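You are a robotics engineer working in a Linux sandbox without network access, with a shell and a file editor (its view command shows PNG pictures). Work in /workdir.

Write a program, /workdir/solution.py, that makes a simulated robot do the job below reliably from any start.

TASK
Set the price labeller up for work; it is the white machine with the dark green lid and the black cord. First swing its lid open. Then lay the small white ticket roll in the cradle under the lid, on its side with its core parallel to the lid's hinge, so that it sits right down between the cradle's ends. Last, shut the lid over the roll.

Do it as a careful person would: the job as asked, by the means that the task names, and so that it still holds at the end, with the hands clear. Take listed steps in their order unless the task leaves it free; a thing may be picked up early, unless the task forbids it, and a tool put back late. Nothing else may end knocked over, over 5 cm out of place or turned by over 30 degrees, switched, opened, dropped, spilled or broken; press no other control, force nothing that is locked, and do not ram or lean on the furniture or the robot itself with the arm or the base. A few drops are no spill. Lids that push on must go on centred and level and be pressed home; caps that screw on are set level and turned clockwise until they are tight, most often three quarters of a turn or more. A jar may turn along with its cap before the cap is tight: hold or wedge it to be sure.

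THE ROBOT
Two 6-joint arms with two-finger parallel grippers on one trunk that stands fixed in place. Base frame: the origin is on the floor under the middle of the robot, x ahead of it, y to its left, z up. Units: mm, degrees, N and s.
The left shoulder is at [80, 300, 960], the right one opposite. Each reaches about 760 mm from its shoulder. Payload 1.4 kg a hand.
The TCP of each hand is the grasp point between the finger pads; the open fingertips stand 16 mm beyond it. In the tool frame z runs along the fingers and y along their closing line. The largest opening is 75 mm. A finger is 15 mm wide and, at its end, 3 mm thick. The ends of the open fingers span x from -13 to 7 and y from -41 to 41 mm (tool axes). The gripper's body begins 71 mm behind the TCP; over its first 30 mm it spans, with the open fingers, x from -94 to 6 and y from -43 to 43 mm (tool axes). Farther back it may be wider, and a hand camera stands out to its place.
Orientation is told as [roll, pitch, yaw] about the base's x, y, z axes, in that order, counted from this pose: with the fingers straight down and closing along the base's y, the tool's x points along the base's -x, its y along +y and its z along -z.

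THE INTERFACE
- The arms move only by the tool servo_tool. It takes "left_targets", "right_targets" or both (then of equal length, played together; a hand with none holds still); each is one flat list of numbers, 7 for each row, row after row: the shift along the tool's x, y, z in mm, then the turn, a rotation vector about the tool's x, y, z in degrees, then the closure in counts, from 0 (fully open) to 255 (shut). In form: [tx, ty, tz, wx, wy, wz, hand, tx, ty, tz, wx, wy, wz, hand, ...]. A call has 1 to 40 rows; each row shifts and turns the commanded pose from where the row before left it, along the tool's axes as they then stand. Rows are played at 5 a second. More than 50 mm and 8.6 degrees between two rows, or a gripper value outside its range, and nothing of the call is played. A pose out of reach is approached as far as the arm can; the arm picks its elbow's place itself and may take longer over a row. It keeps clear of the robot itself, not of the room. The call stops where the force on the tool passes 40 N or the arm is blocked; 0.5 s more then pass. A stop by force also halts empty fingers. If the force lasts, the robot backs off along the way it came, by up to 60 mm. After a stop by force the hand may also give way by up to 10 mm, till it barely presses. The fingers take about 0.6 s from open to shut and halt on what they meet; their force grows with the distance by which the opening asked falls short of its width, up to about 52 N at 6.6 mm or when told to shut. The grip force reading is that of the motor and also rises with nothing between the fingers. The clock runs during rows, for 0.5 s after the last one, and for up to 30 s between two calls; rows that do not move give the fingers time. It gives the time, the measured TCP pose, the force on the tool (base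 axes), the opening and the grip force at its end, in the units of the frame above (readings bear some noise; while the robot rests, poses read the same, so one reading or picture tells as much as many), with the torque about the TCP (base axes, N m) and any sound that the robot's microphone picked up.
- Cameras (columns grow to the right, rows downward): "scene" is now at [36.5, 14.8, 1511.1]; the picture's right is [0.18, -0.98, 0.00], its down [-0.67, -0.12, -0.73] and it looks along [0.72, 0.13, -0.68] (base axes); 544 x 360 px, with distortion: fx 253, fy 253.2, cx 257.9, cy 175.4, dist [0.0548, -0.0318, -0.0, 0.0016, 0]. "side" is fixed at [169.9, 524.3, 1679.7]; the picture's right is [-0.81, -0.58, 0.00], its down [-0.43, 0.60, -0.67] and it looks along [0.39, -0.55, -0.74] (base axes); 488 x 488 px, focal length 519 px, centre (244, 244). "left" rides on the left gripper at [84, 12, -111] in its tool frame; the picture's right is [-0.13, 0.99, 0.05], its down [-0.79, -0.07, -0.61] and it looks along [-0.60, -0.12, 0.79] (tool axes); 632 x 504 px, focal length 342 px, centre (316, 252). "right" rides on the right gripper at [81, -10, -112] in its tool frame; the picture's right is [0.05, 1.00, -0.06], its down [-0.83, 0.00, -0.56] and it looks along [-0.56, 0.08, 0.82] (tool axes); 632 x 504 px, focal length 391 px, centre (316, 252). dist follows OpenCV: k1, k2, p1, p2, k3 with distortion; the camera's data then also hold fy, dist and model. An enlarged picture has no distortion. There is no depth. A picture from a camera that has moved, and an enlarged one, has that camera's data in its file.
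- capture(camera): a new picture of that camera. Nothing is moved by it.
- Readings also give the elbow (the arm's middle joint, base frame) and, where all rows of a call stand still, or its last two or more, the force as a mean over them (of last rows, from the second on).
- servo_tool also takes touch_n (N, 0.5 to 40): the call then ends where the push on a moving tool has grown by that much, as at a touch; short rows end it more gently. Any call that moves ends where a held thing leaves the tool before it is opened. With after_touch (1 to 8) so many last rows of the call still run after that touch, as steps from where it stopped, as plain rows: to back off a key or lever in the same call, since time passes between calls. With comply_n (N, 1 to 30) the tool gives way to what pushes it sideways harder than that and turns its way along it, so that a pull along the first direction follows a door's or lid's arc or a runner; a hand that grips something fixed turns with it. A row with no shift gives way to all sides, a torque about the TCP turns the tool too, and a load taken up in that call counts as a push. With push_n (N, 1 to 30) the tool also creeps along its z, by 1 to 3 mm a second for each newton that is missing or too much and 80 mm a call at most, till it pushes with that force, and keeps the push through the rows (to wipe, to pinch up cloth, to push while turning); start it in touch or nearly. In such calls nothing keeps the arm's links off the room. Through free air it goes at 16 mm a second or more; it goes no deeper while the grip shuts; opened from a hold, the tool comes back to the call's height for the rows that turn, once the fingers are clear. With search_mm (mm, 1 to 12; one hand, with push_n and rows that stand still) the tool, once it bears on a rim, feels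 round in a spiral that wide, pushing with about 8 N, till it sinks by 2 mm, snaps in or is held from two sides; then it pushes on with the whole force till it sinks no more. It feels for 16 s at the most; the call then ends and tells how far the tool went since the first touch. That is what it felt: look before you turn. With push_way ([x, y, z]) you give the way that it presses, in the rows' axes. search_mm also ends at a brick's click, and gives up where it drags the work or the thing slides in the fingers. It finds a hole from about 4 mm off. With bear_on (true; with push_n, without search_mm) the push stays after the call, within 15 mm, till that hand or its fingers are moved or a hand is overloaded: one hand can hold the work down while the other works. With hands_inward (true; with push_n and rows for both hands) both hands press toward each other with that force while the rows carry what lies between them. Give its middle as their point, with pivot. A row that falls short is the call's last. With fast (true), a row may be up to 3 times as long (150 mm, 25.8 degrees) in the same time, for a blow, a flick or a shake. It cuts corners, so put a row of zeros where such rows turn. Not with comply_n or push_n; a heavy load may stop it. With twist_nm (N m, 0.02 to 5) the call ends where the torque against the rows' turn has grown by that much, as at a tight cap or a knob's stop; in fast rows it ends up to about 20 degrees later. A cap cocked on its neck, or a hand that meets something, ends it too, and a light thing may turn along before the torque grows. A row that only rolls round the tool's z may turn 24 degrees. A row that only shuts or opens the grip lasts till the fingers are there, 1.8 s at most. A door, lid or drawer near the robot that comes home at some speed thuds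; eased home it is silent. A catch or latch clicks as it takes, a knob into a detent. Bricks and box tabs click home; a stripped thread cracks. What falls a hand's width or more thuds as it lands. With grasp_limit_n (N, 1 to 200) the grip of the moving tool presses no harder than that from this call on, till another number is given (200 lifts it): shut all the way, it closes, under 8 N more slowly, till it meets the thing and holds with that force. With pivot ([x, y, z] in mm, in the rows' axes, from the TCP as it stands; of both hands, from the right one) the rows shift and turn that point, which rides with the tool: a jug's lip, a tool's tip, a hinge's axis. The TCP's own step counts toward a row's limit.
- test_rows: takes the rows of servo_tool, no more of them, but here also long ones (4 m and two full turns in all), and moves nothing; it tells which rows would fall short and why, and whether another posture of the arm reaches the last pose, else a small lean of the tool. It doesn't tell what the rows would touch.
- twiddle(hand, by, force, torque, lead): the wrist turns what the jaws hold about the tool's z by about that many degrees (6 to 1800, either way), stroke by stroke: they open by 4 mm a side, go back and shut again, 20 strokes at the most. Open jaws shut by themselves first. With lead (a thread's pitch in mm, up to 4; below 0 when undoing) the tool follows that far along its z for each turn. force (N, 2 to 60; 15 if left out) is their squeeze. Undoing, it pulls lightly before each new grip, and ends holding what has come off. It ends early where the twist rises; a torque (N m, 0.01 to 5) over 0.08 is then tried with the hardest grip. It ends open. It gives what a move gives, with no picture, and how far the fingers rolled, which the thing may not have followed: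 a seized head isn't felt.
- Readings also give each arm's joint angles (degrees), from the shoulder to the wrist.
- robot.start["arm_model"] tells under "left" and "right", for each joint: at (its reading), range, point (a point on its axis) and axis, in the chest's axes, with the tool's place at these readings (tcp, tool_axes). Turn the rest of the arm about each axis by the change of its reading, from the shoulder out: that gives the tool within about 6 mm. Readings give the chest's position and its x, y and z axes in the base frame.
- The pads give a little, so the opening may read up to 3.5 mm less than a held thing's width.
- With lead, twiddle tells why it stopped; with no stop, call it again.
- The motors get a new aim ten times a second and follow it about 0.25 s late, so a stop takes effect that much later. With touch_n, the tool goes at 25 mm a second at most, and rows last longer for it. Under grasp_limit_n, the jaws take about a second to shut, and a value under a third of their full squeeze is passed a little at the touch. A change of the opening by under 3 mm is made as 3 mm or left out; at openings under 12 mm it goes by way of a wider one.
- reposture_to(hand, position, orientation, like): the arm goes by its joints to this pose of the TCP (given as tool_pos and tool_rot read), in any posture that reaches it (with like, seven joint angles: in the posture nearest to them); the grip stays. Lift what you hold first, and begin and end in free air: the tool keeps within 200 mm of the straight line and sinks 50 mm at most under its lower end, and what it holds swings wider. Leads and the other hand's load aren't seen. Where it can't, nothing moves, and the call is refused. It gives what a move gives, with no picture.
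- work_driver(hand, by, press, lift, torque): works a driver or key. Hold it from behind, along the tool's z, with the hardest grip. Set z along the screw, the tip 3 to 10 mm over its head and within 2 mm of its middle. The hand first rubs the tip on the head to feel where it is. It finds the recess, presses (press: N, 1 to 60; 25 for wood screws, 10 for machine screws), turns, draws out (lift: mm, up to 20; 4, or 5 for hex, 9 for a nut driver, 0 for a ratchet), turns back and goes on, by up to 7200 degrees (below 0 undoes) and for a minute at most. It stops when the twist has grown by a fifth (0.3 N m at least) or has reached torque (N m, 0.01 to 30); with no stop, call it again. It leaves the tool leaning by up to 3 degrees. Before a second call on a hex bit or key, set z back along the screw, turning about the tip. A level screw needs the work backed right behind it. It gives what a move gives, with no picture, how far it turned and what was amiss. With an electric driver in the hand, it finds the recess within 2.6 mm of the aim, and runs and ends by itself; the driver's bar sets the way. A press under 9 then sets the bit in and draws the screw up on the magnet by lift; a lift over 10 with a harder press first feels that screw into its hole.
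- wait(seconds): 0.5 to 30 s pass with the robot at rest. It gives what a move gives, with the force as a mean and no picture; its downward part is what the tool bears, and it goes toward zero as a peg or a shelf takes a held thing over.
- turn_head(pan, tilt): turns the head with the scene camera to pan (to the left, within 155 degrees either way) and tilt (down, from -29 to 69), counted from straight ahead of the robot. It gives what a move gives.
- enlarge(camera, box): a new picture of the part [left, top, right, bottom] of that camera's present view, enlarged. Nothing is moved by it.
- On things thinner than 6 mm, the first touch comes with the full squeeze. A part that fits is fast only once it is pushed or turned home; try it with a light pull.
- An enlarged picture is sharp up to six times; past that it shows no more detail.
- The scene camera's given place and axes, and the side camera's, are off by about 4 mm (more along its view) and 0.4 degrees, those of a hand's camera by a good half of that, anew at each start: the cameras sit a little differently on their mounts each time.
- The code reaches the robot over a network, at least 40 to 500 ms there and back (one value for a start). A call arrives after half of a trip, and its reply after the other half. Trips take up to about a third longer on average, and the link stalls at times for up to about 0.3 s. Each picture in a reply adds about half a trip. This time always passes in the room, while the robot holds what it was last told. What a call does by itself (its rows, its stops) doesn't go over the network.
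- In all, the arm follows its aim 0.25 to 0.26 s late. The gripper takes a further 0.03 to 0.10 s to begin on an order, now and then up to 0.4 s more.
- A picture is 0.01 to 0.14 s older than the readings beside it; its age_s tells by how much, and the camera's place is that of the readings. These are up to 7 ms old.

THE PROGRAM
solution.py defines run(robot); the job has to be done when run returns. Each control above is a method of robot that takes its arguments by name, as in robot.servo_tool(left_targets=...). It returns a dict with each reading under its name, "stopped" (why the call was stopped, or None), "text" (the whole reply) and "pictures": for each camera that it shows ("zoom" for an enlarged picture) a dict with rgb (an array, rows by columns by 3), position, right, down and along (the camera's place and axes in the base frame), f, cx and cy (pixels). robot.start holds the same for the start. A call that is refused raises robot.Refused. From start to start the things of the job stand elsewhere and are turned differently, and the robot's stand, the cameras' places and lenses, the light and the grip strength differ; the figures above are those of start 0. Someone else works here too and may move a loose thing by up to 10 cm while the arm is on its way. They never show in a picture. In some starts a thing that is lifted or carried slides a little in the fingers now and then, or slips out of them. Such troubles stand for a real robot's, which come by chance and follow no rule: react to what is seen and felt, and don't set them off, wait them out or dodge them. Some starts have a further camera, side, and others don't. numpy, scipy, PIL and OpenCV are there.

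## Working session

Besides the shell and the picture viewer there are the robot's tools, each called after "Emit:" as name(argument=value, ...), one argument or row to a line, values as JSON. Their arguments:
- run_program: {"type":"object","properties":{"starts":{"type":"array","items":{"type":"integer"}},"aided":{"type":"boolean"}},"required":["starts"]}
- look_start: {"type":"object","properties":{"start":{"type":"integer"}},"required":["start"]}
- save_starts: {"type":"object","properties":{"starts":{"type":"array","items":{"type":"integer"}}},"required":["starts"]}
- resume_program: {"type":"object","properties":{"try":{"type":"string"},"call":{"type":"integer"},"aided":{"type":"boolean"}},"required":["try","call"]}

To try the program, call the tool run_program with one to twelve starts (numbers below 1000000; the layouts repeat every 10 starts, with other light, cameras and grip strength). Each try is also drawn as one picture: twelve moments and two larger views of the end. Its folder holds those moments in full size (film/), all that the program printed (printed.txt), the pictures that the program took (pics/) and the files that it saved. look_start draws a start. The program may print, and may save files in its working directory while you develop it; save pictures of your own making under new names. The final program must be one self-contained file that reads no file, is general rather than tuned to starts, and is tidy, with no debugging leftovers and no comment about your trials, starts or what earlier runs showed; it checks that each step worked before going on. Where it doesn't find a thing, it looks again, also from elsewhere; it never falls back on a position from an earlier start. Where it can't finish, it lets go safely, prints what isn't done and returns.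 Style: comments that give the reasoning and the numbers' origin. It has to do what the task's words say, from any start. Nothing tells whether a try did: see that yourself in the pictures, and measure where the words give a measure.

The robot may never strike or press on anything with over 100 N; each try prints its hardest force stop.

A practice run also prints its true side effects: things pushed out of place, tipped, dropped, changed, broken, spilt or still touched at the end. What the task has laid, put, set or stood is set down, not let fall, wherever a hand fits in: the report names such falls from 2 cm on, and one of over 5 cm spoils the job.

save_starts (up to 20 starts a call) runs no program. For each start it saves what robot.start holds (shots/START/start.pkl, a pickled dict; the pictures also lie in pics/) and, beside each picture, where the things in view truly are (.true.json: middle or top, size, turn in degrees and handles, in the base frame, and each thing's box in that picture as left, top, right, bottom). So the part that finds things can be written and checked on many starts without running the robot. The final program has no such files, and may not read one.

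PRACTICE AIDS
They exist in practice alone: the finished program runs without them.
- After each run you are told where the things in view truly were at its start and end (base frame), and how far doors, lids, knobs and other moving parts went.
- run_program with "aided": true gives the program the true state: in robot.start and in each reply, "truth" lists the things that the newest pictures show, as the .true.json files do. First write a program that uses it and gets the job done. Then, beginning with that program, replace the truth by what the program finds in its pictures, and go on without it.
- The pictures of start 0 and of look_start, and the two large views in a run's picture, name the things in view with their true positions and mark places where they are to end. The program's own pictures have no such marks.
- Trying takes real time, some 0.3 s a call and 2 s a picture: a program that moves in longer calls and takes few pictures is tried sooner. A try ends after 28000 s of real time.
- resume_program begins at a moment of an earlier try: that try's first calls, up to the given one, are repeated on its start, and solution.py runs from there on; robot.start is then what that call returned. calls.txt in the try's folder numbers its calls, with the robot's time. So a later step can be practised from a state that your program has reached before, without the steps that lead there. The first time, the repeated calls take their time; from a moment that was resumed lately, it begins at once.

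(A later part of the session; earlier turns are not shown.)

```bash
cd /workdir; python3 dev/s.py 032; ls runs/032_start4444 runs/032_start4444/pics; cat runs/032_start4444/printed.txt | tail -30; cat src/d_head.py
```

```text
032_start4000 H(744,155,-3)10 m89 want0/39 m90 d-8 H106 ROLL(475,64) r93 r95 h92 m94 sink13 h98 sink13 dz7 STOP[grip<lay_roll:l 68.9 grip<lay_roll at [714] H106 b97(-12,-67,-0.01) m86 press20 click H-0 !!END strayed 2
032_start4444 H(784,250,3)-0 m88 d-8 tug13 H(780,245,5)106 ROLL(496,97) r88 r90 aside H106 ROLL(440,201) r91 r93 h91 m97 sink22 h98 sink20 dz5 H106 !!END strayed 2 !!Giving up: the ticket roll can't be seen on the bench. Not done: laying the roll in the cradle; shutting the lid; seeing that the labeller is in its place.
032_start6010 H(755,150,-2)10 m96 want0/39 m94 d-8 H106 ROLL(485,60) r89 r96 aside H106 ROLL(457,193) r95 r91 h93 m85 sink15 h97 sink17 dz4 STOP[grip<lay_roll:l 105.2 grip<lay_roll at [71] H106 b97(-2,-63,-0.05) m83 press20 click H-0 !!END strayed 0
032_start6121 H(770,130,-6)-0 m92 want0/39 m94 d-8 tug14.5 H106 ROLL(489,8) r75 r75 aside H106 ROLL(454,183) r95 r86 h95(1,2,2°) m82 sink20 h98 sink23 dz4 H106 b97(-10,-62,-0.01) m81 press20 click H-0 !!END strayed -1
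032_start6232 H(760,88,-1)17 m89 want24/39 ROLL(492,1) r92 r95 aside m91 tray w11.0 H(744,95,-9)16 m92 want0/11 m91 d-8 H106 ROLL(456,202) r89 r94 h94 m95 sink13 h99 sink14 dz8 STOP[grip<lay_roll:l 116.3 grip<lay_roll at [70] H106 b97(-4,-67,-0.01) m92 press20 click H-0 !!END strayed 29
032_start6343 H(786,200,-7)-0 m89 want0/39 m88 d-8 tug16 H(782,197,-6)106 ROLL(485,127) r78 r78 aside H106 ROLL(454,260) r82 r74 h96 m89 sink24 h99 sink23 dz4 H106 b93(-10,-64,-0.01) m89 press20 click H-0 !!END strayed 1
032_start6454 H(787,244,2)-0 m87 d-8 tug8 H106 ROLL(499,95) r78 r78 aside H106 ROLL(450,198) r79 r80 h89 m88 sink23 h99 sink23 dz-0 H106 b97(-3,-63,-0.01) m87 press20 click H-0 !!END strayed 0
032_start6565 H(769,104,2)10 m95 want34/39 ROLL(509,-44) r92 r92 aside m76 tray w9.4 H(755,114,-8)10 m92 d-8 H106 ROLL(440,192) r94 r95 h98 m95 sink17 h96 sink17 dz7 H106 b96(-4,-62,-0.01) m94 press20 click H0 !!END strayed 32
032_start6676 H(775,215,6)11 m91 d-16 H103 ROLL(490,89) r82 r81 aside H103 ROLL(450,191) r86 r89 h96 m91 sink20 h92 sink20 dz1 H103 b99(2,-66,0.05) m89 press20 click H-0 !!END strayed 0
032_start6787 H(785,336,6)-0 m92 d-8 tug11 H106 ROLL(502,185) r79 r81 h91 m87 sink15 h98 sink16 dz3 STOP[grip<lay_roll:l 77.1 grip<lay_roll at [771] H106 b97(7,-68,-0.00) m84 press20 click H-0 !!END strayed 1
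032_start6898 H(758,300,4)-0 m89 d-8 tug11 H106 ROLL(482,124) r84 r83 h86 m87 sink12 h94 sink13 dz4 H106 b96(-2,-64,0.02) m80 press20 click H-0 !!END strayed -1
032_start6909 H(779,80,-6)-0 m92 want40/39 ROLL(486,-0) r84 r80 aside m92 tray w10.0 H(762,93,-17)0 m93 d-8 tug13 H106 ROLL(430,191) r94 r86 h97(2,-1,3°) m90 sink23 h98 sink24 dz9 H106 b96(15,-66,0.04) m91 press20 click H-0 !!END strayed 32
runs/032_start4444:
calls.txt
film
film.png
log.txt
m01.pkl
m02.pkl
pics
printed.txt
solution.py

runs/032_start4444/pics:
000_left.json
000_left.png
000_right.json
000_right.png
000_scene.json
000_scene.png
000_side.json
000_side.png
004_scene.json
004_scene.png
005_zoom.json
005_zoom.png
006_scene.json
006_scene.png
007_zoom.json
007_zoom.png
009_left.json
009_left.png
024_scene.json
024_scene.png
025_zoom.json
025_zoom.png
026_zoom.json
026_zoom.png
027_scene.json
027_scene.png
028_zoom.json
028_zoom.png
030_left.json
030_left.png
036_left.json
036_left.png
048_scene.json
048_scene.png
049_zoom.json
049_zoom.png
050_zoom.json
050_zoom.png
051_scene.json
051_scene.png
052_zoom.json
052_zoom.png
054_left.json
054_left.png
059_left.json
059_left.png
066_left.json
066_left.png
069_left.json
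069_left.png
074_scene.json
074_scene.png
075_zoom.json
075_zoom.png
076_zoom.json
076_zoom.png
077_scene.json
077_scene.png
078_zoom.json
078_zoom.png
079_zoom.json
079_zoom.png
080_zoom.json
080_zoom.png
081_zoom.json
081_zoom.png
082_zoom.json
082_zoom.png
083_zoom.json
083_zoom.png
085_scene.json
085_scene.png
086_zoom.json
086_zoom.png
087_zoom.json
087_zoom.png
088_zoom.json
088_zoom.png
089_zoom.json
089_zoom.png
090_zoom.json
090_zoom.png
091_zoom.json
091_zoom.png
093_scene.json
093_scene.png
094_zoom.json
094_zoom.png
095_zoom.json
095_zoom.png
096_zoom.json
096_zoom.png
097_zoom.json
097_zoom.png
098_zoom.json
098_zoom.png
099_zoom.json
099_zoom.png
101_scene.json
101_scene.png
102_zoom.json
102_zoom.png
103_zoom.json
103_zoom.png
104_zoom.json
104_zoom.png
105_zoom.json
105_zoom.png
106_zoom.json
106_zoom.png
107_zoom.json
107_zoom.png
108_side.json
108_side.png
109_zoom.json
109_zoom.png
110_zoom.json
110_zoom.png
111_zoom.json
111_zoom.png
112_zoom.json
112_zoom.png
113_zoom.json
113_zoom.png
114_zoom.json
114_zoom.png
numpy/_core/fromnumeric.py:3860: RuntimeWarning: Mean of empty slice.
  return _methods._mean(a, axis=axis, dtype=dtype,
numpy/_core/_methods.py:144: RuntimeWarning: invalid value encountered in divide
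  ret = ret.dtype.type(ret / rcount)
Giving up: the ticket roll can't be seen on the bench. Not done: laying the roll in the cradle; shutting the lid; seeing that the labeller is in its place.


# ------------------------------------------------------------------ the head's camera

class Head:
    """Finds the things from afar: their place to about 15 mm, and their turn to a degree. A match
    in the whole picture is only a lead; it counts once it holds in an enlarged one."""

    ROLL_WAYS = [np.eye(3)] + [pointing(heading, 0) for heading in range(0, 180, 15)]

    def __init__(self, robot):
        self.robot = robot
        self.camera = self.view = None

    def views(self):
        """The present view and then, as long as more are wanted, others: with the head turned,
        and from the side camera where there is one."""
        looks = [("scene", pan) for pan in (None, 45, -30, 10)]
        if "side" in self.robot.start["pictures"]:
            looks.append(("side", None))
        for camera, pan in looks:
            if pan is not None:
                self.robot.turn_head(pan=pan, tilt=45)
            self.camera = camera
            self.view = View(self.robot.capture(camera=camera)["pictures"][camera])
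            yield self.view

    def close_up(self, point, radius):
        view = self.view
        half = min(0.5, radius * view.scale(point) / view.size[1]) * view.size
        corner = np.clip(view.pixels(point) - half, 0, view.size - 2 * half)
        box = [int(number) for number in (*corner, *(corner + 2 * half))]
        return View(self.robot.enlarge(camera=self.camera, box=box)["pictures"]["zoom"])

    def find_machine(self):
        """The labeller and its lid's angle. The guesses cover the bench as far as the arms reach,
        with the hinge at the shoulders' height; the machine's size in the picture corrects it."""
        guesses = [Labeller(Pose((x, y, 960), spin(yaw * Z)), angle)
                   for x in (600, 760) for y in range(-150, 501, 130)
                   for yaw in range(-32, 25, 8) for angle in (5, Labeller.FULLY_OPEN)]
        doubt = (30, 30, 15, 0.5, 0.5, 8, 10)  # it stands level, but the camera is 0.4 degrees off
        for view in self.views():
            share, rough = view.find(guesses, 80, doubt)
            if share < 0.45:
                continue
            near = self.close_up(rough.pose.out((20, -90, -10)), 170)
            body = near.find([rough], 12, doubt)[1]
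            angle = near.lid_angle(body)
            share, seen = near.find([Labeller(body.pose, max(0, angle + off))
                                     for off in (-3, 0, 3)], 5, doubt)
            if share > 0.5:
                level = spin(bearing(seen.pose.R[:, 0]) * Z)
                return Labeller(Pose(seen.pose.p, level), seen.angle)
        raise Unfinished("the labeller can't be seen")

    def find_roll(self, machine):
        """The roll on the bench, standing or lying."""
        height = machine.pose.p[2] + Labeller.FOOT + Roll.HALF
        ways = self.ROLL_WAYS
        places = list(itertools.product(range(330, 800, 110), range(-400, 701, 125), [height]))
        for view in self.views():
            # The machine's edges, and those of dark things, would outdo the roll's faint ones.
            view.hide(view.dark(3 * Roll.BORE * view.scale(machine.pose.p) + 1))
            for block in Labeller.BLOCKS:
                if not block.dark:
                    view.hide(view.covered(machine.pose.out(block.corners(8))))
            slid = [view.slide(Roll(Pose(place, way)), 70) for place in places for way in ways]
            spots = []
            for _, rough in sorted(slid, key=lambda s: -s[0]):
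                spot = view.at_height(rough.pose.p, height)
                if len(spots) < 6 and all(np.linalg.norm(spot - other) > 40 for other in spots):
                    spots.append(spot)
            for spot in spots:
                near = self.close_up(spot, 90)
                share, seen = near.find([Roll(Pose(spot, way)) for way in ways], 20,
                                        (15, 15, 5, 1, 1, 10, 1))
                if share > 0.76:  # a box of its size can match 0.7 of a lying roll's outline
                    return Roll(Pose(view.at_height(seen.pose.p, height), seen.pose.R))
        raise Unfinished("the ticket roll can't be seen on the bench")

    def find_roll_in_bay(self, machine):
        """The roll in the open machine, in the machine's frame; None if the bay is empty."""
        height = Labeller.FLOOR + Roll.RADIUS
        near = self.close_up(machine.pose.out((0, Labeller.CRADLE_Y, height + 20)), 85)
        for wall in Labeller.NEAR_WALLS:
            near.hide(near.covered(machine.pose.out(wall.corners(1.5))))
        green, white, floor = (near.covered(machine.pose.out(patch.corners(0)))
                               for patch in Labeller.SWATCHES + [Labeller.BAY_FLOOR])
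        light = near.grey > (np.median(near.grey[green]) + np.median(near.grey[white])) / 2
        # Wherever the roll lies, it hides a good part of what is seen of the dark floor.
        if light[floor & (near.free > 0)].mean() < 0.1:
            return None
        guesses = [Roll(machine.pose * Pose((x, Labeller.CRADLE_Y + y, height), way))
                   for x in (-20, 0, 20) for y in (-20, 0, 20) for way in self.ROLL_WAYS]
        seen = near.find(guesses, 12, (10, 10, 3, 3, 3, 10, 1), tries=12)[1]
        place = near.at_height(seen.pose.p, machine.pose.p[2] + height)
        log('in bay',round(near.fit(seen,(1,)*7)[0],2),machine.pose.into(place),(seen.core@machine.pose.R).round(2).tolist())
        return Roll(machine.pose.inverse() * Pose(place, seen.pose.R))

    def barest(self, spots):
        """The spot on the bench with the fewest edges round it in the last view."""
        strength = np.where(self.view.free, np.hypot(*self.view.slopes(1)), 1)
        patch = np.array(list(itertools.product(range(-60, 61, 4), range(-60, 61, 4), [0])))

        def clutter(spot):
            u, v = self.view.pixels(spot + patch).T
            return round((map_coordinates(strength, [v, u], order=1, cval=1) > 0.15).mean(), 2)

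        return min(spots, key=clutter)
```

```bash
cd /workdir; cat src/e_job.py
```

```text
# ------------------------------------------------------------------ plans

def tab_grip(machine, angle, height=13, depth=-10):
    """The tool along the hinge, its fingers either side of the lid's tab. At height 13 the inner
    finger rests on the lid, which keeps the outer one 5 mm over the keys. Level fingers reach
    farthest; 6 degrees keep the hand's camera 20 mm off the bench."""
    return machine.lid(angle) * Pose((depth, -126, height), pointing(0, 6))


def before_lid(machine, angle):
    """Short of the machine, off the lid's outer face; the camera stays high over the bench."""
    return machine.lid(angle) * Pose((-110, -115, 65), pointing(0, 25))


def plan_laying(arm, machine, hold):
    """The cradle is too far off to be reached from above, so the fingers slant in over its near
    end. Gives the least way (mm) that the roll still has to sink when it is let go, and the
    tool's pose for that in the machine's frame. hold is the roll's pose in the tool."""
    best = np.inf, None
    for pitch in range(8, 41, 2):
        tool = pointing(0, pitch)
        roll = Roll(Pose(R=tool) * hold)
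        # As long as it is thick, the roll would stand up from a slope of 45 degrees: allow 29.
        if abs(roll.core[2]) > 0.48:
            continue
        play, slope = Labeller.BAY_END - roll.extent(X) - 4, np.radians(pitch)
        for x in np.linspace(-play, play, 12) - roll.pose.p[0]:
            on_rim = Labeller.RIM + FINGER_EDGE / np.cos(slope) \
                - (x + Labeller.BAY_END) * np.tan(slope)
            on_floor = Labeller.FLOOR + roll.extent(Z) - roll.pose.p[2]
            pose = Pose((x, Labeller.CRADLE_Y, max(on_rim, on_floor)), tool)
            sink = pose.p[2] + roll.pose.p[2] - Labeller.FLOOR - Roll.RADIUS
            if sink < best[0] and arm.spare(machine.pose * pose) > 1:
                best = sink, pose
    return best


def roll_hold(lean):
    """The roll's pose in the tool, its far end leaning away from the hand's camera. The pads'
    middles pinch it across its diameter: near its end, where that lets it dip into the cradle."""
    depth = 8 if abs(lean) < 20 else 18
    return Pose(PAD * Z, spin(-lean * Y)) * Pose((Roll.HALF - depth) * Z)


def hover(grip, height=55):
    """Over a grip and back from it, so that the hand's camera has the roll in the middle."""
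    return grip.shifted(height * (Z - grip.R[:, 2] * (1, 1, 0)))


def plan_grips(arm, machine, roll):
    """The ways to take the roll from the bench, one for each lean of the roll from the fingers'
    line, as (what it would have to sink in the cradle, tool pose), best first."""
    if roll.upright:
        leans, ways = (0, -8, 10, -35, -50), [pointing(turn, 90) for turn in range(0, 360, 10)]
    else:
        leans, ways = (38, 60, 85), [pointing(bearing(end * roll.core), 0) for end in (-1, 1)]
    grips = []
    for lean in leans:
        hold, fit = roll_hold(lean), []
        for tool in (Pose(roll.pose.p, way) * hold.inverse() for way in ways):
            spare = arm.spare(tool, hover(tool))
            if spare > 3 and not machine.crowds(tool.out(HAND_CORNERS)):
                # 25 mm of reach cover the head's error; past that, the straightest wrist wins.
                fit.append((min(spare, 25) - 0.1 * np.abs(arm.solve(tool)[4:]).sum(), tool))
        if fit:
            grips.append((plan_laying(arm, machine, hold)[0], max(fit, key=lambda f: f[0])[1]))
    return sorted(grips, key=lambda grip: grip[0])


# The outer half of the ticket tray, clear of the tear-off edge. The fingers' straight edge is
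# toward the machine; a pitch of 15 degrees keeps the gripper's body off the bench.
TRAY_GRIP = Pose((-34, -203, -62), pointing(15, 15, 90))
LEEWAY = 39  # mm that the machine may be moved: the 5 cm allowed, less the doubt in measuring it


def drawn_nearer(machine, distance):
    """Where a pull on the tray leaves the machine. It acts 111 mm beside the middle of the feet,
    which stand 150 mm from that middle, so the machine turns by 111 / 150^2 radians a mm."""
    middle = Pose(Labeller.MIDDLE)
    slide = Pose(-distance * X, spin(-np.degrees(distance * 111 / 150 ** 2) * Z))
    return Labeller(machine.pose * middle * slide * middle.inverse(), machine.angle)


# ------------------------------------------------------------------ the job

class Job:
    """The left hand works, as the hinge is on its side; the right one only helps it to reach."""

    def __init__(self, robot):
        self.head, self.arm, self.helper = Head(robot), Arm(robot, "left"), Arm(robot, "right")
        self.machine = None  # as the head saw it last
        self.home = None     # where its middle stood at first
        self.hold = None     # the roll's pose in the tool while it is held
        self.aside = None    # and the tool's pose that sets it down on the bench again
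        # What is left to do: each step's name, an attempt at it, its test, the attempts allowed.
        # From 97 degrees on the lid is clear of the fingers; the head reads it to about a degree.
        self.steps = [
            ("opening the lid", self.open_lid, lambda: self.machine.angle > 97, 4),
            ("laying the roll in the cradle", self.load_roll, self.roll_seated, 8),
            ("shutting the lid", self.shut_lid, lambda: self.machine.angle < 1.8, 4),
            ("seeing that the labeller is in its place", lambda: self.pull_tray(-25),
             lambda: self.drawn <= LEEWAY, 2)]

    @property
    def bench(self):
        return self.machine.pose.p[2] + Labeller.FOOT

    @property
    def drawn(self):
        """How far the machine has come toward the robot."""
        return self.machine.pose.into(self.home)[0] - Labeller.MIDDLE[0]

    @property
    def holding(self):
        return self.hold is not None and self.arm.opening == 0 and self.arm.width > 40

    def repeat(self, attempt, done, tries):
        """Make attempts, each followed by a clear look at the machine, until it is done."""
        for _ in range(tries):
            if done():
                return
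            try:
                attempt()
            except Missed as reason:
                print(f"Looking again: {reason}.")
            self.let_go()
            self.machine = self.head.find_machine()
        if not done():
            raise Unfinished(f"{tries} attempts at the step have failed")

    def let_go(self):
        """Bring both hands to rest, empty."""
        if self.holding:
            self.arm.withdraw()
            with contextlib.suppress(Missed):
                self.put_roll_aside()
        self.hold = None
        for arm in (self.arm, self.helper):
            if arm.way_out:
                if arm.opening == 0:
                    arm.play([arm.angles])  # take the strain off first, or the hand would spring
                    arm.grip(min(WIDEST, arm.width + 26))
                arm.withdraw()

    def overlook(self):
        """Go where the left hand's camera has the machine's whole front in view: from there the
        foot of the plinth lies up to 38 degrees below level."""
        arm = self.arm
        pose = self.machine.pose * Pose((-155, -90, 70), pointing(0, 38 - arm.outlook))
        arm.way_out = [arm.reachable(pose)]
        arm.move(*arm.way_out, stride=25 if self.holding else 35)

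    def sight_machine(self, arm, view):
        """The machine in this arm's own reckoning. A wrist that reads 6 degrees off puts that
        40 mm from the head's; a match that is turned by over twice as much is a false one."""
        doubt = (30, 30, 30, 5, 5, 5, 2)
        guesses = [self.machine.moved(np.r_[x, 0, 0, tilt, 0, 0, 0])
                   for x in (-25, 0, 25) for tilt in (-4, 0, 4)]
        rough = view.find(guesses, 55, doubt, tries=6)[1]
        guesses = [rough.moved(np.r_[0, 0, 0, 0, pitch, yaw, 0])
                   for pitch in (-2, 0, 2) for yaw in (-2, 0, 2)]
        share, seen = view.find(guesses, 8, doubt, tries=9)
        log('sight',round(share,2),self.machine.pose.gap(seen.pose),round(seen.angle,1))
        if share < 0.55 or np.linalg.norm(self.machine.pose.gap(seen.pose)[3:]) > 13:
            raise Missed("the hand's camera doesn't show the machine where it was")
        seen = Labeller(arm.calibrate(seen.pose, self.machine.pose.R), self.machine.angle)
        log('   ->',seen.pose.p,arm.error[3:])
        return seen

    # ---- reach

    def shortfall(self):
        """By how much the machine has to come nearer for the left hand to work at it."""
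        arm = self.arm
        self.overlook()
        seen = self.sight_machine(arm, arm.view())
        for distance in range(0, 50, 2):
            machine = drawn_nearer(seen, distance)
            # An elbow that is all but straight can't steer a force, hence some reach to spare;
            # and a roll that sinks by less than 2 cm is laid rather than let fall.
            if arm.spare(tab_grip(machine, 0)) > 2 \
                    and plan_laying(arm, machine, roll_hold(0))[0] < 18:
                break
        return distance

    def bring_within_reach(self):
        """The machine stands loose: draw it nearer if that is needed and the right hand can."""
        for _ in range(4):
            allowed = LEEWAY - self.drawn
            if allowed < 10 or self.helper.spare(self.machine.pose * TRAY_GRIP) < 12:
                return
            try:
                wanted = self.shortfall()
                log('wanted',wanted,'allowed',allowed)
                self.arm.withdraw()
                if wanted == 0:
                    return
                self.clear_front(340)  # the pulling hand's camera comes back as far as 290 mm
                self.pull_tray(min(wanted + 8, allowed))  # the soft arm loses up to 8 mm
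            except Missed as reason:
                print(f"Looking again: {reason}.")
            self.let_go()
            self.machine = self.head.find_machine()

    def pull_tray(self, distance):
        """Draw the machine nearer by its ticket tray; a distance below 0 pushes it back."""
        arm = self.helper
        # From here the hinge is just in the picture, and the tray shows between the open fingers.
        look = Pose((-165, -135, 55), pointing(31 - arm.outlook, 33, 90))
        arm.opening = WIDEST
        arm.way_out = [arm.reachable(self.machine.pose * look)]
        arm.move(*arm.way_out)
        machine = self.sight_machine(arm, arm.view())
        arm.opening = 34  # wider, and the lower finger would come near the bench
        far, near = (machine.pose * TRAY_GRIP * Pose(-back * Z) for back in (60, 40))
        arm.way_out.insert(0, far)
        arm.move(far, near)
        arm.settle(near, 4)
        arm.move(arm.forward(arm.aim) * Pose(40 * Z), stride=15)
        arm.grip(0, limit=30)  # a harder grip at this slant would lever the machine up
        if not 2 < arm.width < 20:  # 3.5 mm thick, and 7 more for the slant
            raise Missed("the fingers didn't find the ticket tray")
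        goal = drawn_nearer(machine, distance).pose
        arm.way_out = [goal * TRAY_GRIP.shifted(off) for off in ((-12, -35, 0), (-20, -45, 110))]
        drag = -8 * np.sign(distance) * goal.R[:, 0]  # the feet let go at about 8 N
        arm.move(goal * machine.pose.inverse() * arm.pose, stride=8, push=drag)

    # ---- the lid

    def open_lid(self):
        arm, angle = self.arm, self.machine.angle
        self.clear_front(220)  # the hand's camera hangs low, up to 170 mm short of the tab
        arm.opening = 46  # 14 mm to spare on each side of the tab
        self.overlook()
        machine = self.sight_machine(arm, arm.view())
        # As deep along the tab as the reach allows: from 13 to 27 mm of it between the pads.
        depth = np.clip(arm.spare(tab_grip(machine, angle, depth=0)) - 7, -22, -8)
        log('depth',depth)
        over, grip = (tab_grip(machine, angle, height, depth) for height in (50, 13))
        arm.way_out = [over, before_lid(machine, angle)]
        if angle > 25:
            arm.move(arm.reachable(before_lid(machine, angle)))
        arm.move(arm.reachable(over))
        arm.move(grip, stride=15, push=-2 * machine.lid(angle).R[:, 2])
        arm.grip(0)
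        if not 13 < arm.width < 25:  # the tab is 18 mm wide
            raise Missed("the fingers didn't find the lid's tab")
        arm.way_out = [before_lid(machine, 0).shifted(80 * Z)]
        if angle < 6:  # a lid that is ajar is off its catch already
            self.spring_catch(machine)
            angle = 10
        arc = np.linspace(angle, Labeller.FULLY_OPEN + 5, 10)  # 5 degrees for the arm's 10 mm lag
        arm.move(*(arm.reachable(tab_grip(machine, a, depth=depth)) for a in arc), stride=20)
        arm.way_out = [tab_grip(machine, arc[-1], 45, depth), before_lid(machine, arc[-1])]

    def spring_catch(self, machine):
        """Tug at the tab, harder each time, until it stays up. A plain lift of 15 N or more would
        tip the machine, so the pull leans over its feet and the wrist adds what twist the grip
        bears. The lift leaves the weight on the far feet, 0.1 m on: the lean is aimed at those."""
        arm, axes = self.arm, machine.pose.R
        q, height = arm.angles, arm.pose.p[2]

        def tug(force):
            return q + arm.lead(q, axes @ (-0.1, -0.25, 1) * force,
                                axes @ (-0.8, 0, -0.25 * 0.1 * force))

        # Each tug is taken back at once, or the strained arm would fling the freed lid up.
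        for force in (8, 11, 13, 14.5, 16, 17.5, 19, 21):
            log('tug',force)
            arm.play([tug(force), tug(force), tug(3)], stride=(40, 40, 140), fast=True)
            if arm.width < 10:
                raise Missed("the tab slipped from the fingers")
            if arm.pose.p[2] > height + 11:  # the arm itself gives by 1 mm a newton
                return
        raise Missed("the lid's catch doesn't give")

    def shut_lid(self):
        """Push the lid over with the fingers' edge, beside the tab and well clear of the keys."""
        arm, angle = self.arm, self.machine.angle
        arm.opening = 10
        self.overlook()
        machine = self.sight_machine(arm, arm.view())
        depth = np.clip(arm.spare(tab_grip(machine, 0)) - 35, -55, -35)

        def on_lid(angle, height=12):
            return machine.lid(angle) * Pose((depth, -107, height), pointing(0, 10))

        arm.move(*map(arm.reachable, (before_lid(machine, angle), on_lid(angle, 45))))
        arm.move(*(on_lid(a) for a in np.linspace(angle, 0, 10)), stride=15, push=-4 * Z)
        arm.way_out = [on_lid(0, 60), before_lid(machine, 0)]
        q = arm.solve(on_lid(0))
        for force in (20, 25, 30, 35):  # a catch takes up to 25 N, and friction eats some more
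            log('press',force)
            ran = arm.play([q + arm.lead(q, -f * Z) for f in (force, 4)], stride=45)
            if "click" in arm.reply["text"] or not ran:
                break

    # ---- the roll

    def sight_roll(self, roll):
        """The roll on the bench in the arm's own reckoning."""
        guesses = [Roll(roll.pose.shifted(height * Z)) for height in (-12, 0, 12)]
        share, seen = self.arm.view().find(guesses, 35, (15, 15, 15, 0.1, 0.1, 8, 1))
        log('sight roll',round(share,2),roll.pose.gap(seen.pose))
        if share < 0.55:
            raise Missed("the roll is no longer where it was")
        return seen

    def sight_hold(self):
        """See how the roll sits in the fingers now; gives the picture with the roll left out."""
        arm = self.arm
        if not self.holding:
            raise Missed("the roll slipped from the fingers")
        view = arm.view()
        # Pinched at two points, it can only swing about them or slide out, the way it hangs.
        slides = [Pose((PAD + out) * Z, spin(swing * Y)) * Pose(-PAD * Z)
                  for out in (0, 6) for swing in range(-28, 50, 7)]
        share, seen = view.find([Roll(arm.pose * slide * self.hold) for slide in slides], 10,
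                                (8, 3, 8, 2, 6, 2, 1), tries=len(slides))
        log('hold',round(share,2),self.hold.gap(arm.pose.inverse() * seen.pose),arm.pose.into(seen.pose.p))
        if share > 0.55:
            self.hold = arm.pose.inverse() * seen.pose
        view.hide(view.covered(Roll(arm.pose * self.hold).hull()))
        return view

    def take_roll(self, roll):
        """Pinch the roll and lift it. It is looked at twice on the way down, as it may be moved."""
        arm, planned = self.arm, roll
        grips = plan_grips(arm, self.machine, roll)
        log('roll',roll.pose.p,roll.core,[float(round(g[0],1)) for g in grips],grips and arm.solve(grips[0][1]))
        if not grips:
            raise Unfinished("the roll is out of reach")
        grip = grips[0][1]
        arm.opening = WIDEST
        arm.way_out = [hover(grip)]
        arm.move(hover(grip))
        for height in (28, 0):
            roll = self.sight_roll(roll)
            turn = 0 if roll.upright else bearing(roll.core) - bearing(planned.core)
            aim = Pose(roll.pose.p, spin(turn * Z)) * grip.shifted(-planned.pose.p)
            arm.move(hover(aim, height), stride=15)
            arm.way_out = [hover(aim)]
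            arm.settle(hover(aim, height))
        arm.grip(0)
        if abs(arm.width - 2 * Roll.RADIUS) > 7:
            raise Missed("the fingers didn't close on the roll")
        self.hold = arm.pose.inverse() * roll.pose

        # Should it have to be put down again: 400 mm from the shoulder every grip is possible.
        spot = self.head.barest([(*(arm.base + spin(heading * Z) @ (400 * X))[:2], self.bench)
                                 for heading in (-15, -5, -25, -35)])
        turn = spin((bearing(spot - arm.base) - bearing(roll.pose.p - arm.base)) * Z)
        self.aside = Pose((*spot[:2], roll.pose.p[2]), turn) * aim.shifted(-roll.pose.p)
        arm.move(arm.reachable(aim.shifted(35 * Z)), stride=15)

    def put_roll_aside(self):
        """Set the held roll down on a bare spot, the way up that it was taken."""
        arm = self.arm
        arm.way_out = [hover(self.aside)]
        arm.move(self.aside.shifted(35 * Z), stride=20)
        arm.move(self.aside.shifted(-3 * Z), stride=8, push=-2 * Z)
        arm.grip(WIDEST)

    def clear_front(self, distance):
        """Set the roll aside if it stands within that distance before the middle of the bay."""
        roll = self.head.find_roll(self.machine)
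        x, y, _ = self.machine.pose.into(roll.pose.p)
        if x > -distance and -330 < y < 0:
            self.take_roll(roll)
            self.put_roll_aside()
            self.let_go()

    def load_roll(self):
        """Take the roll to the cradle, or first to where it can be gripped better."""
        self.take_roll(self.head.find_roll(self.machine))
        sink = plan_laying(self.arm, self.machine, self.hold)[0]
        better = plan_grips(self.arm, self.machine, Roll(self.aside * self.hold))
        if sink > 16 and better and better[0][0] < sink - 3:
            self.put_roll_aside()
        else:
            self.lay_roll()

    def lay_roll(self):
        arm = self.arm
        self.overlook()
        machine = self.sight_machine(arm, self.sight_hold())

        def plan():
            sink, pose = plan_laying(arm, machine, self.hold)
            if sink > 42:  # a fall of 5 cm would spoil the job
                raise Missed("the roll can't be held low enough into the cradle")
            log('plan',sink,pose.p,pose.R[:,2],(pose*self.hold).p)
            return pose

        def over(x, z):
            """The roll's middle there, the fingers as near their last slant as the arm reaches."""
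            for ease in range(0, 30, 2):
                tool = spin(-ease * Y) @ last.R
                pose = machine.pose * Pose((x, Labeller.CRADLE_Y, z) - tool @ self.hold.p, tool)
                if arm.spare(pose) > 3:
                    break
            return pose

        last = plan()
        x = min(0, (last * self.hold).p[0])
        # At height 75 the roll clears the rim by 40 mm; the laden arm sags by up to 25.
        arm.move(over(-100, 75), over(x, 70), stride=20)
        self.sight_hold()
        last = plan()
        arm.way_out[:0] = [over(x, 0), over(x, 55)]
        with contextlib.suppress(Missed):  # a stop is no harm if the hand has got there
            arm.move(over(x, 0), machine.pose * last, stride=8, push=-1.5 * Z)
        log('at',machine.pose.into(arm.pose.p))
        if np.abs(machine.pose.into(arm.pose.p) - last.p).max() > 18:
            raise Missed("the roll caught on the cradle's rim")
        arm.grip(arm.width + 11)  # wider, and the fingers would meet the lid

    def roll_seated(self):
        """Between the ribs the roll has 9 mm of play each way, which lets it turn by 17 degrees."""
        roll = self.head.find_roll_in_bay(self.machine)
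        if roll and (abs(roll.core[0]) < 0.94 or abs(roll.pose.p[1] - Labeller.CRADLE_Y) > 18):
            raise Unfinished("the roll is in the bay, but not seated")
        return roll is not None

    def do(self):
        self.let_go()
        self.machine = self.head.find_machine()
        self.home = self.machine.pose.out(Labeller.MIDDLE)
        self.bring_within_reach()
        while self.steps:
            self.repeat(*self.steps[0][1:])
            del self.steps[0]


def run(robot):
    job = Job(robot)
    try:
        job.do()
    except (Unfinished, robot.Refused) as reason:
        with contextlib.suppress(robot.Refused):
            job.let_go()
        print(f"Giving up: {reason}. Not done: {'; '.join(step[0] for step in job.steps)}.")
```

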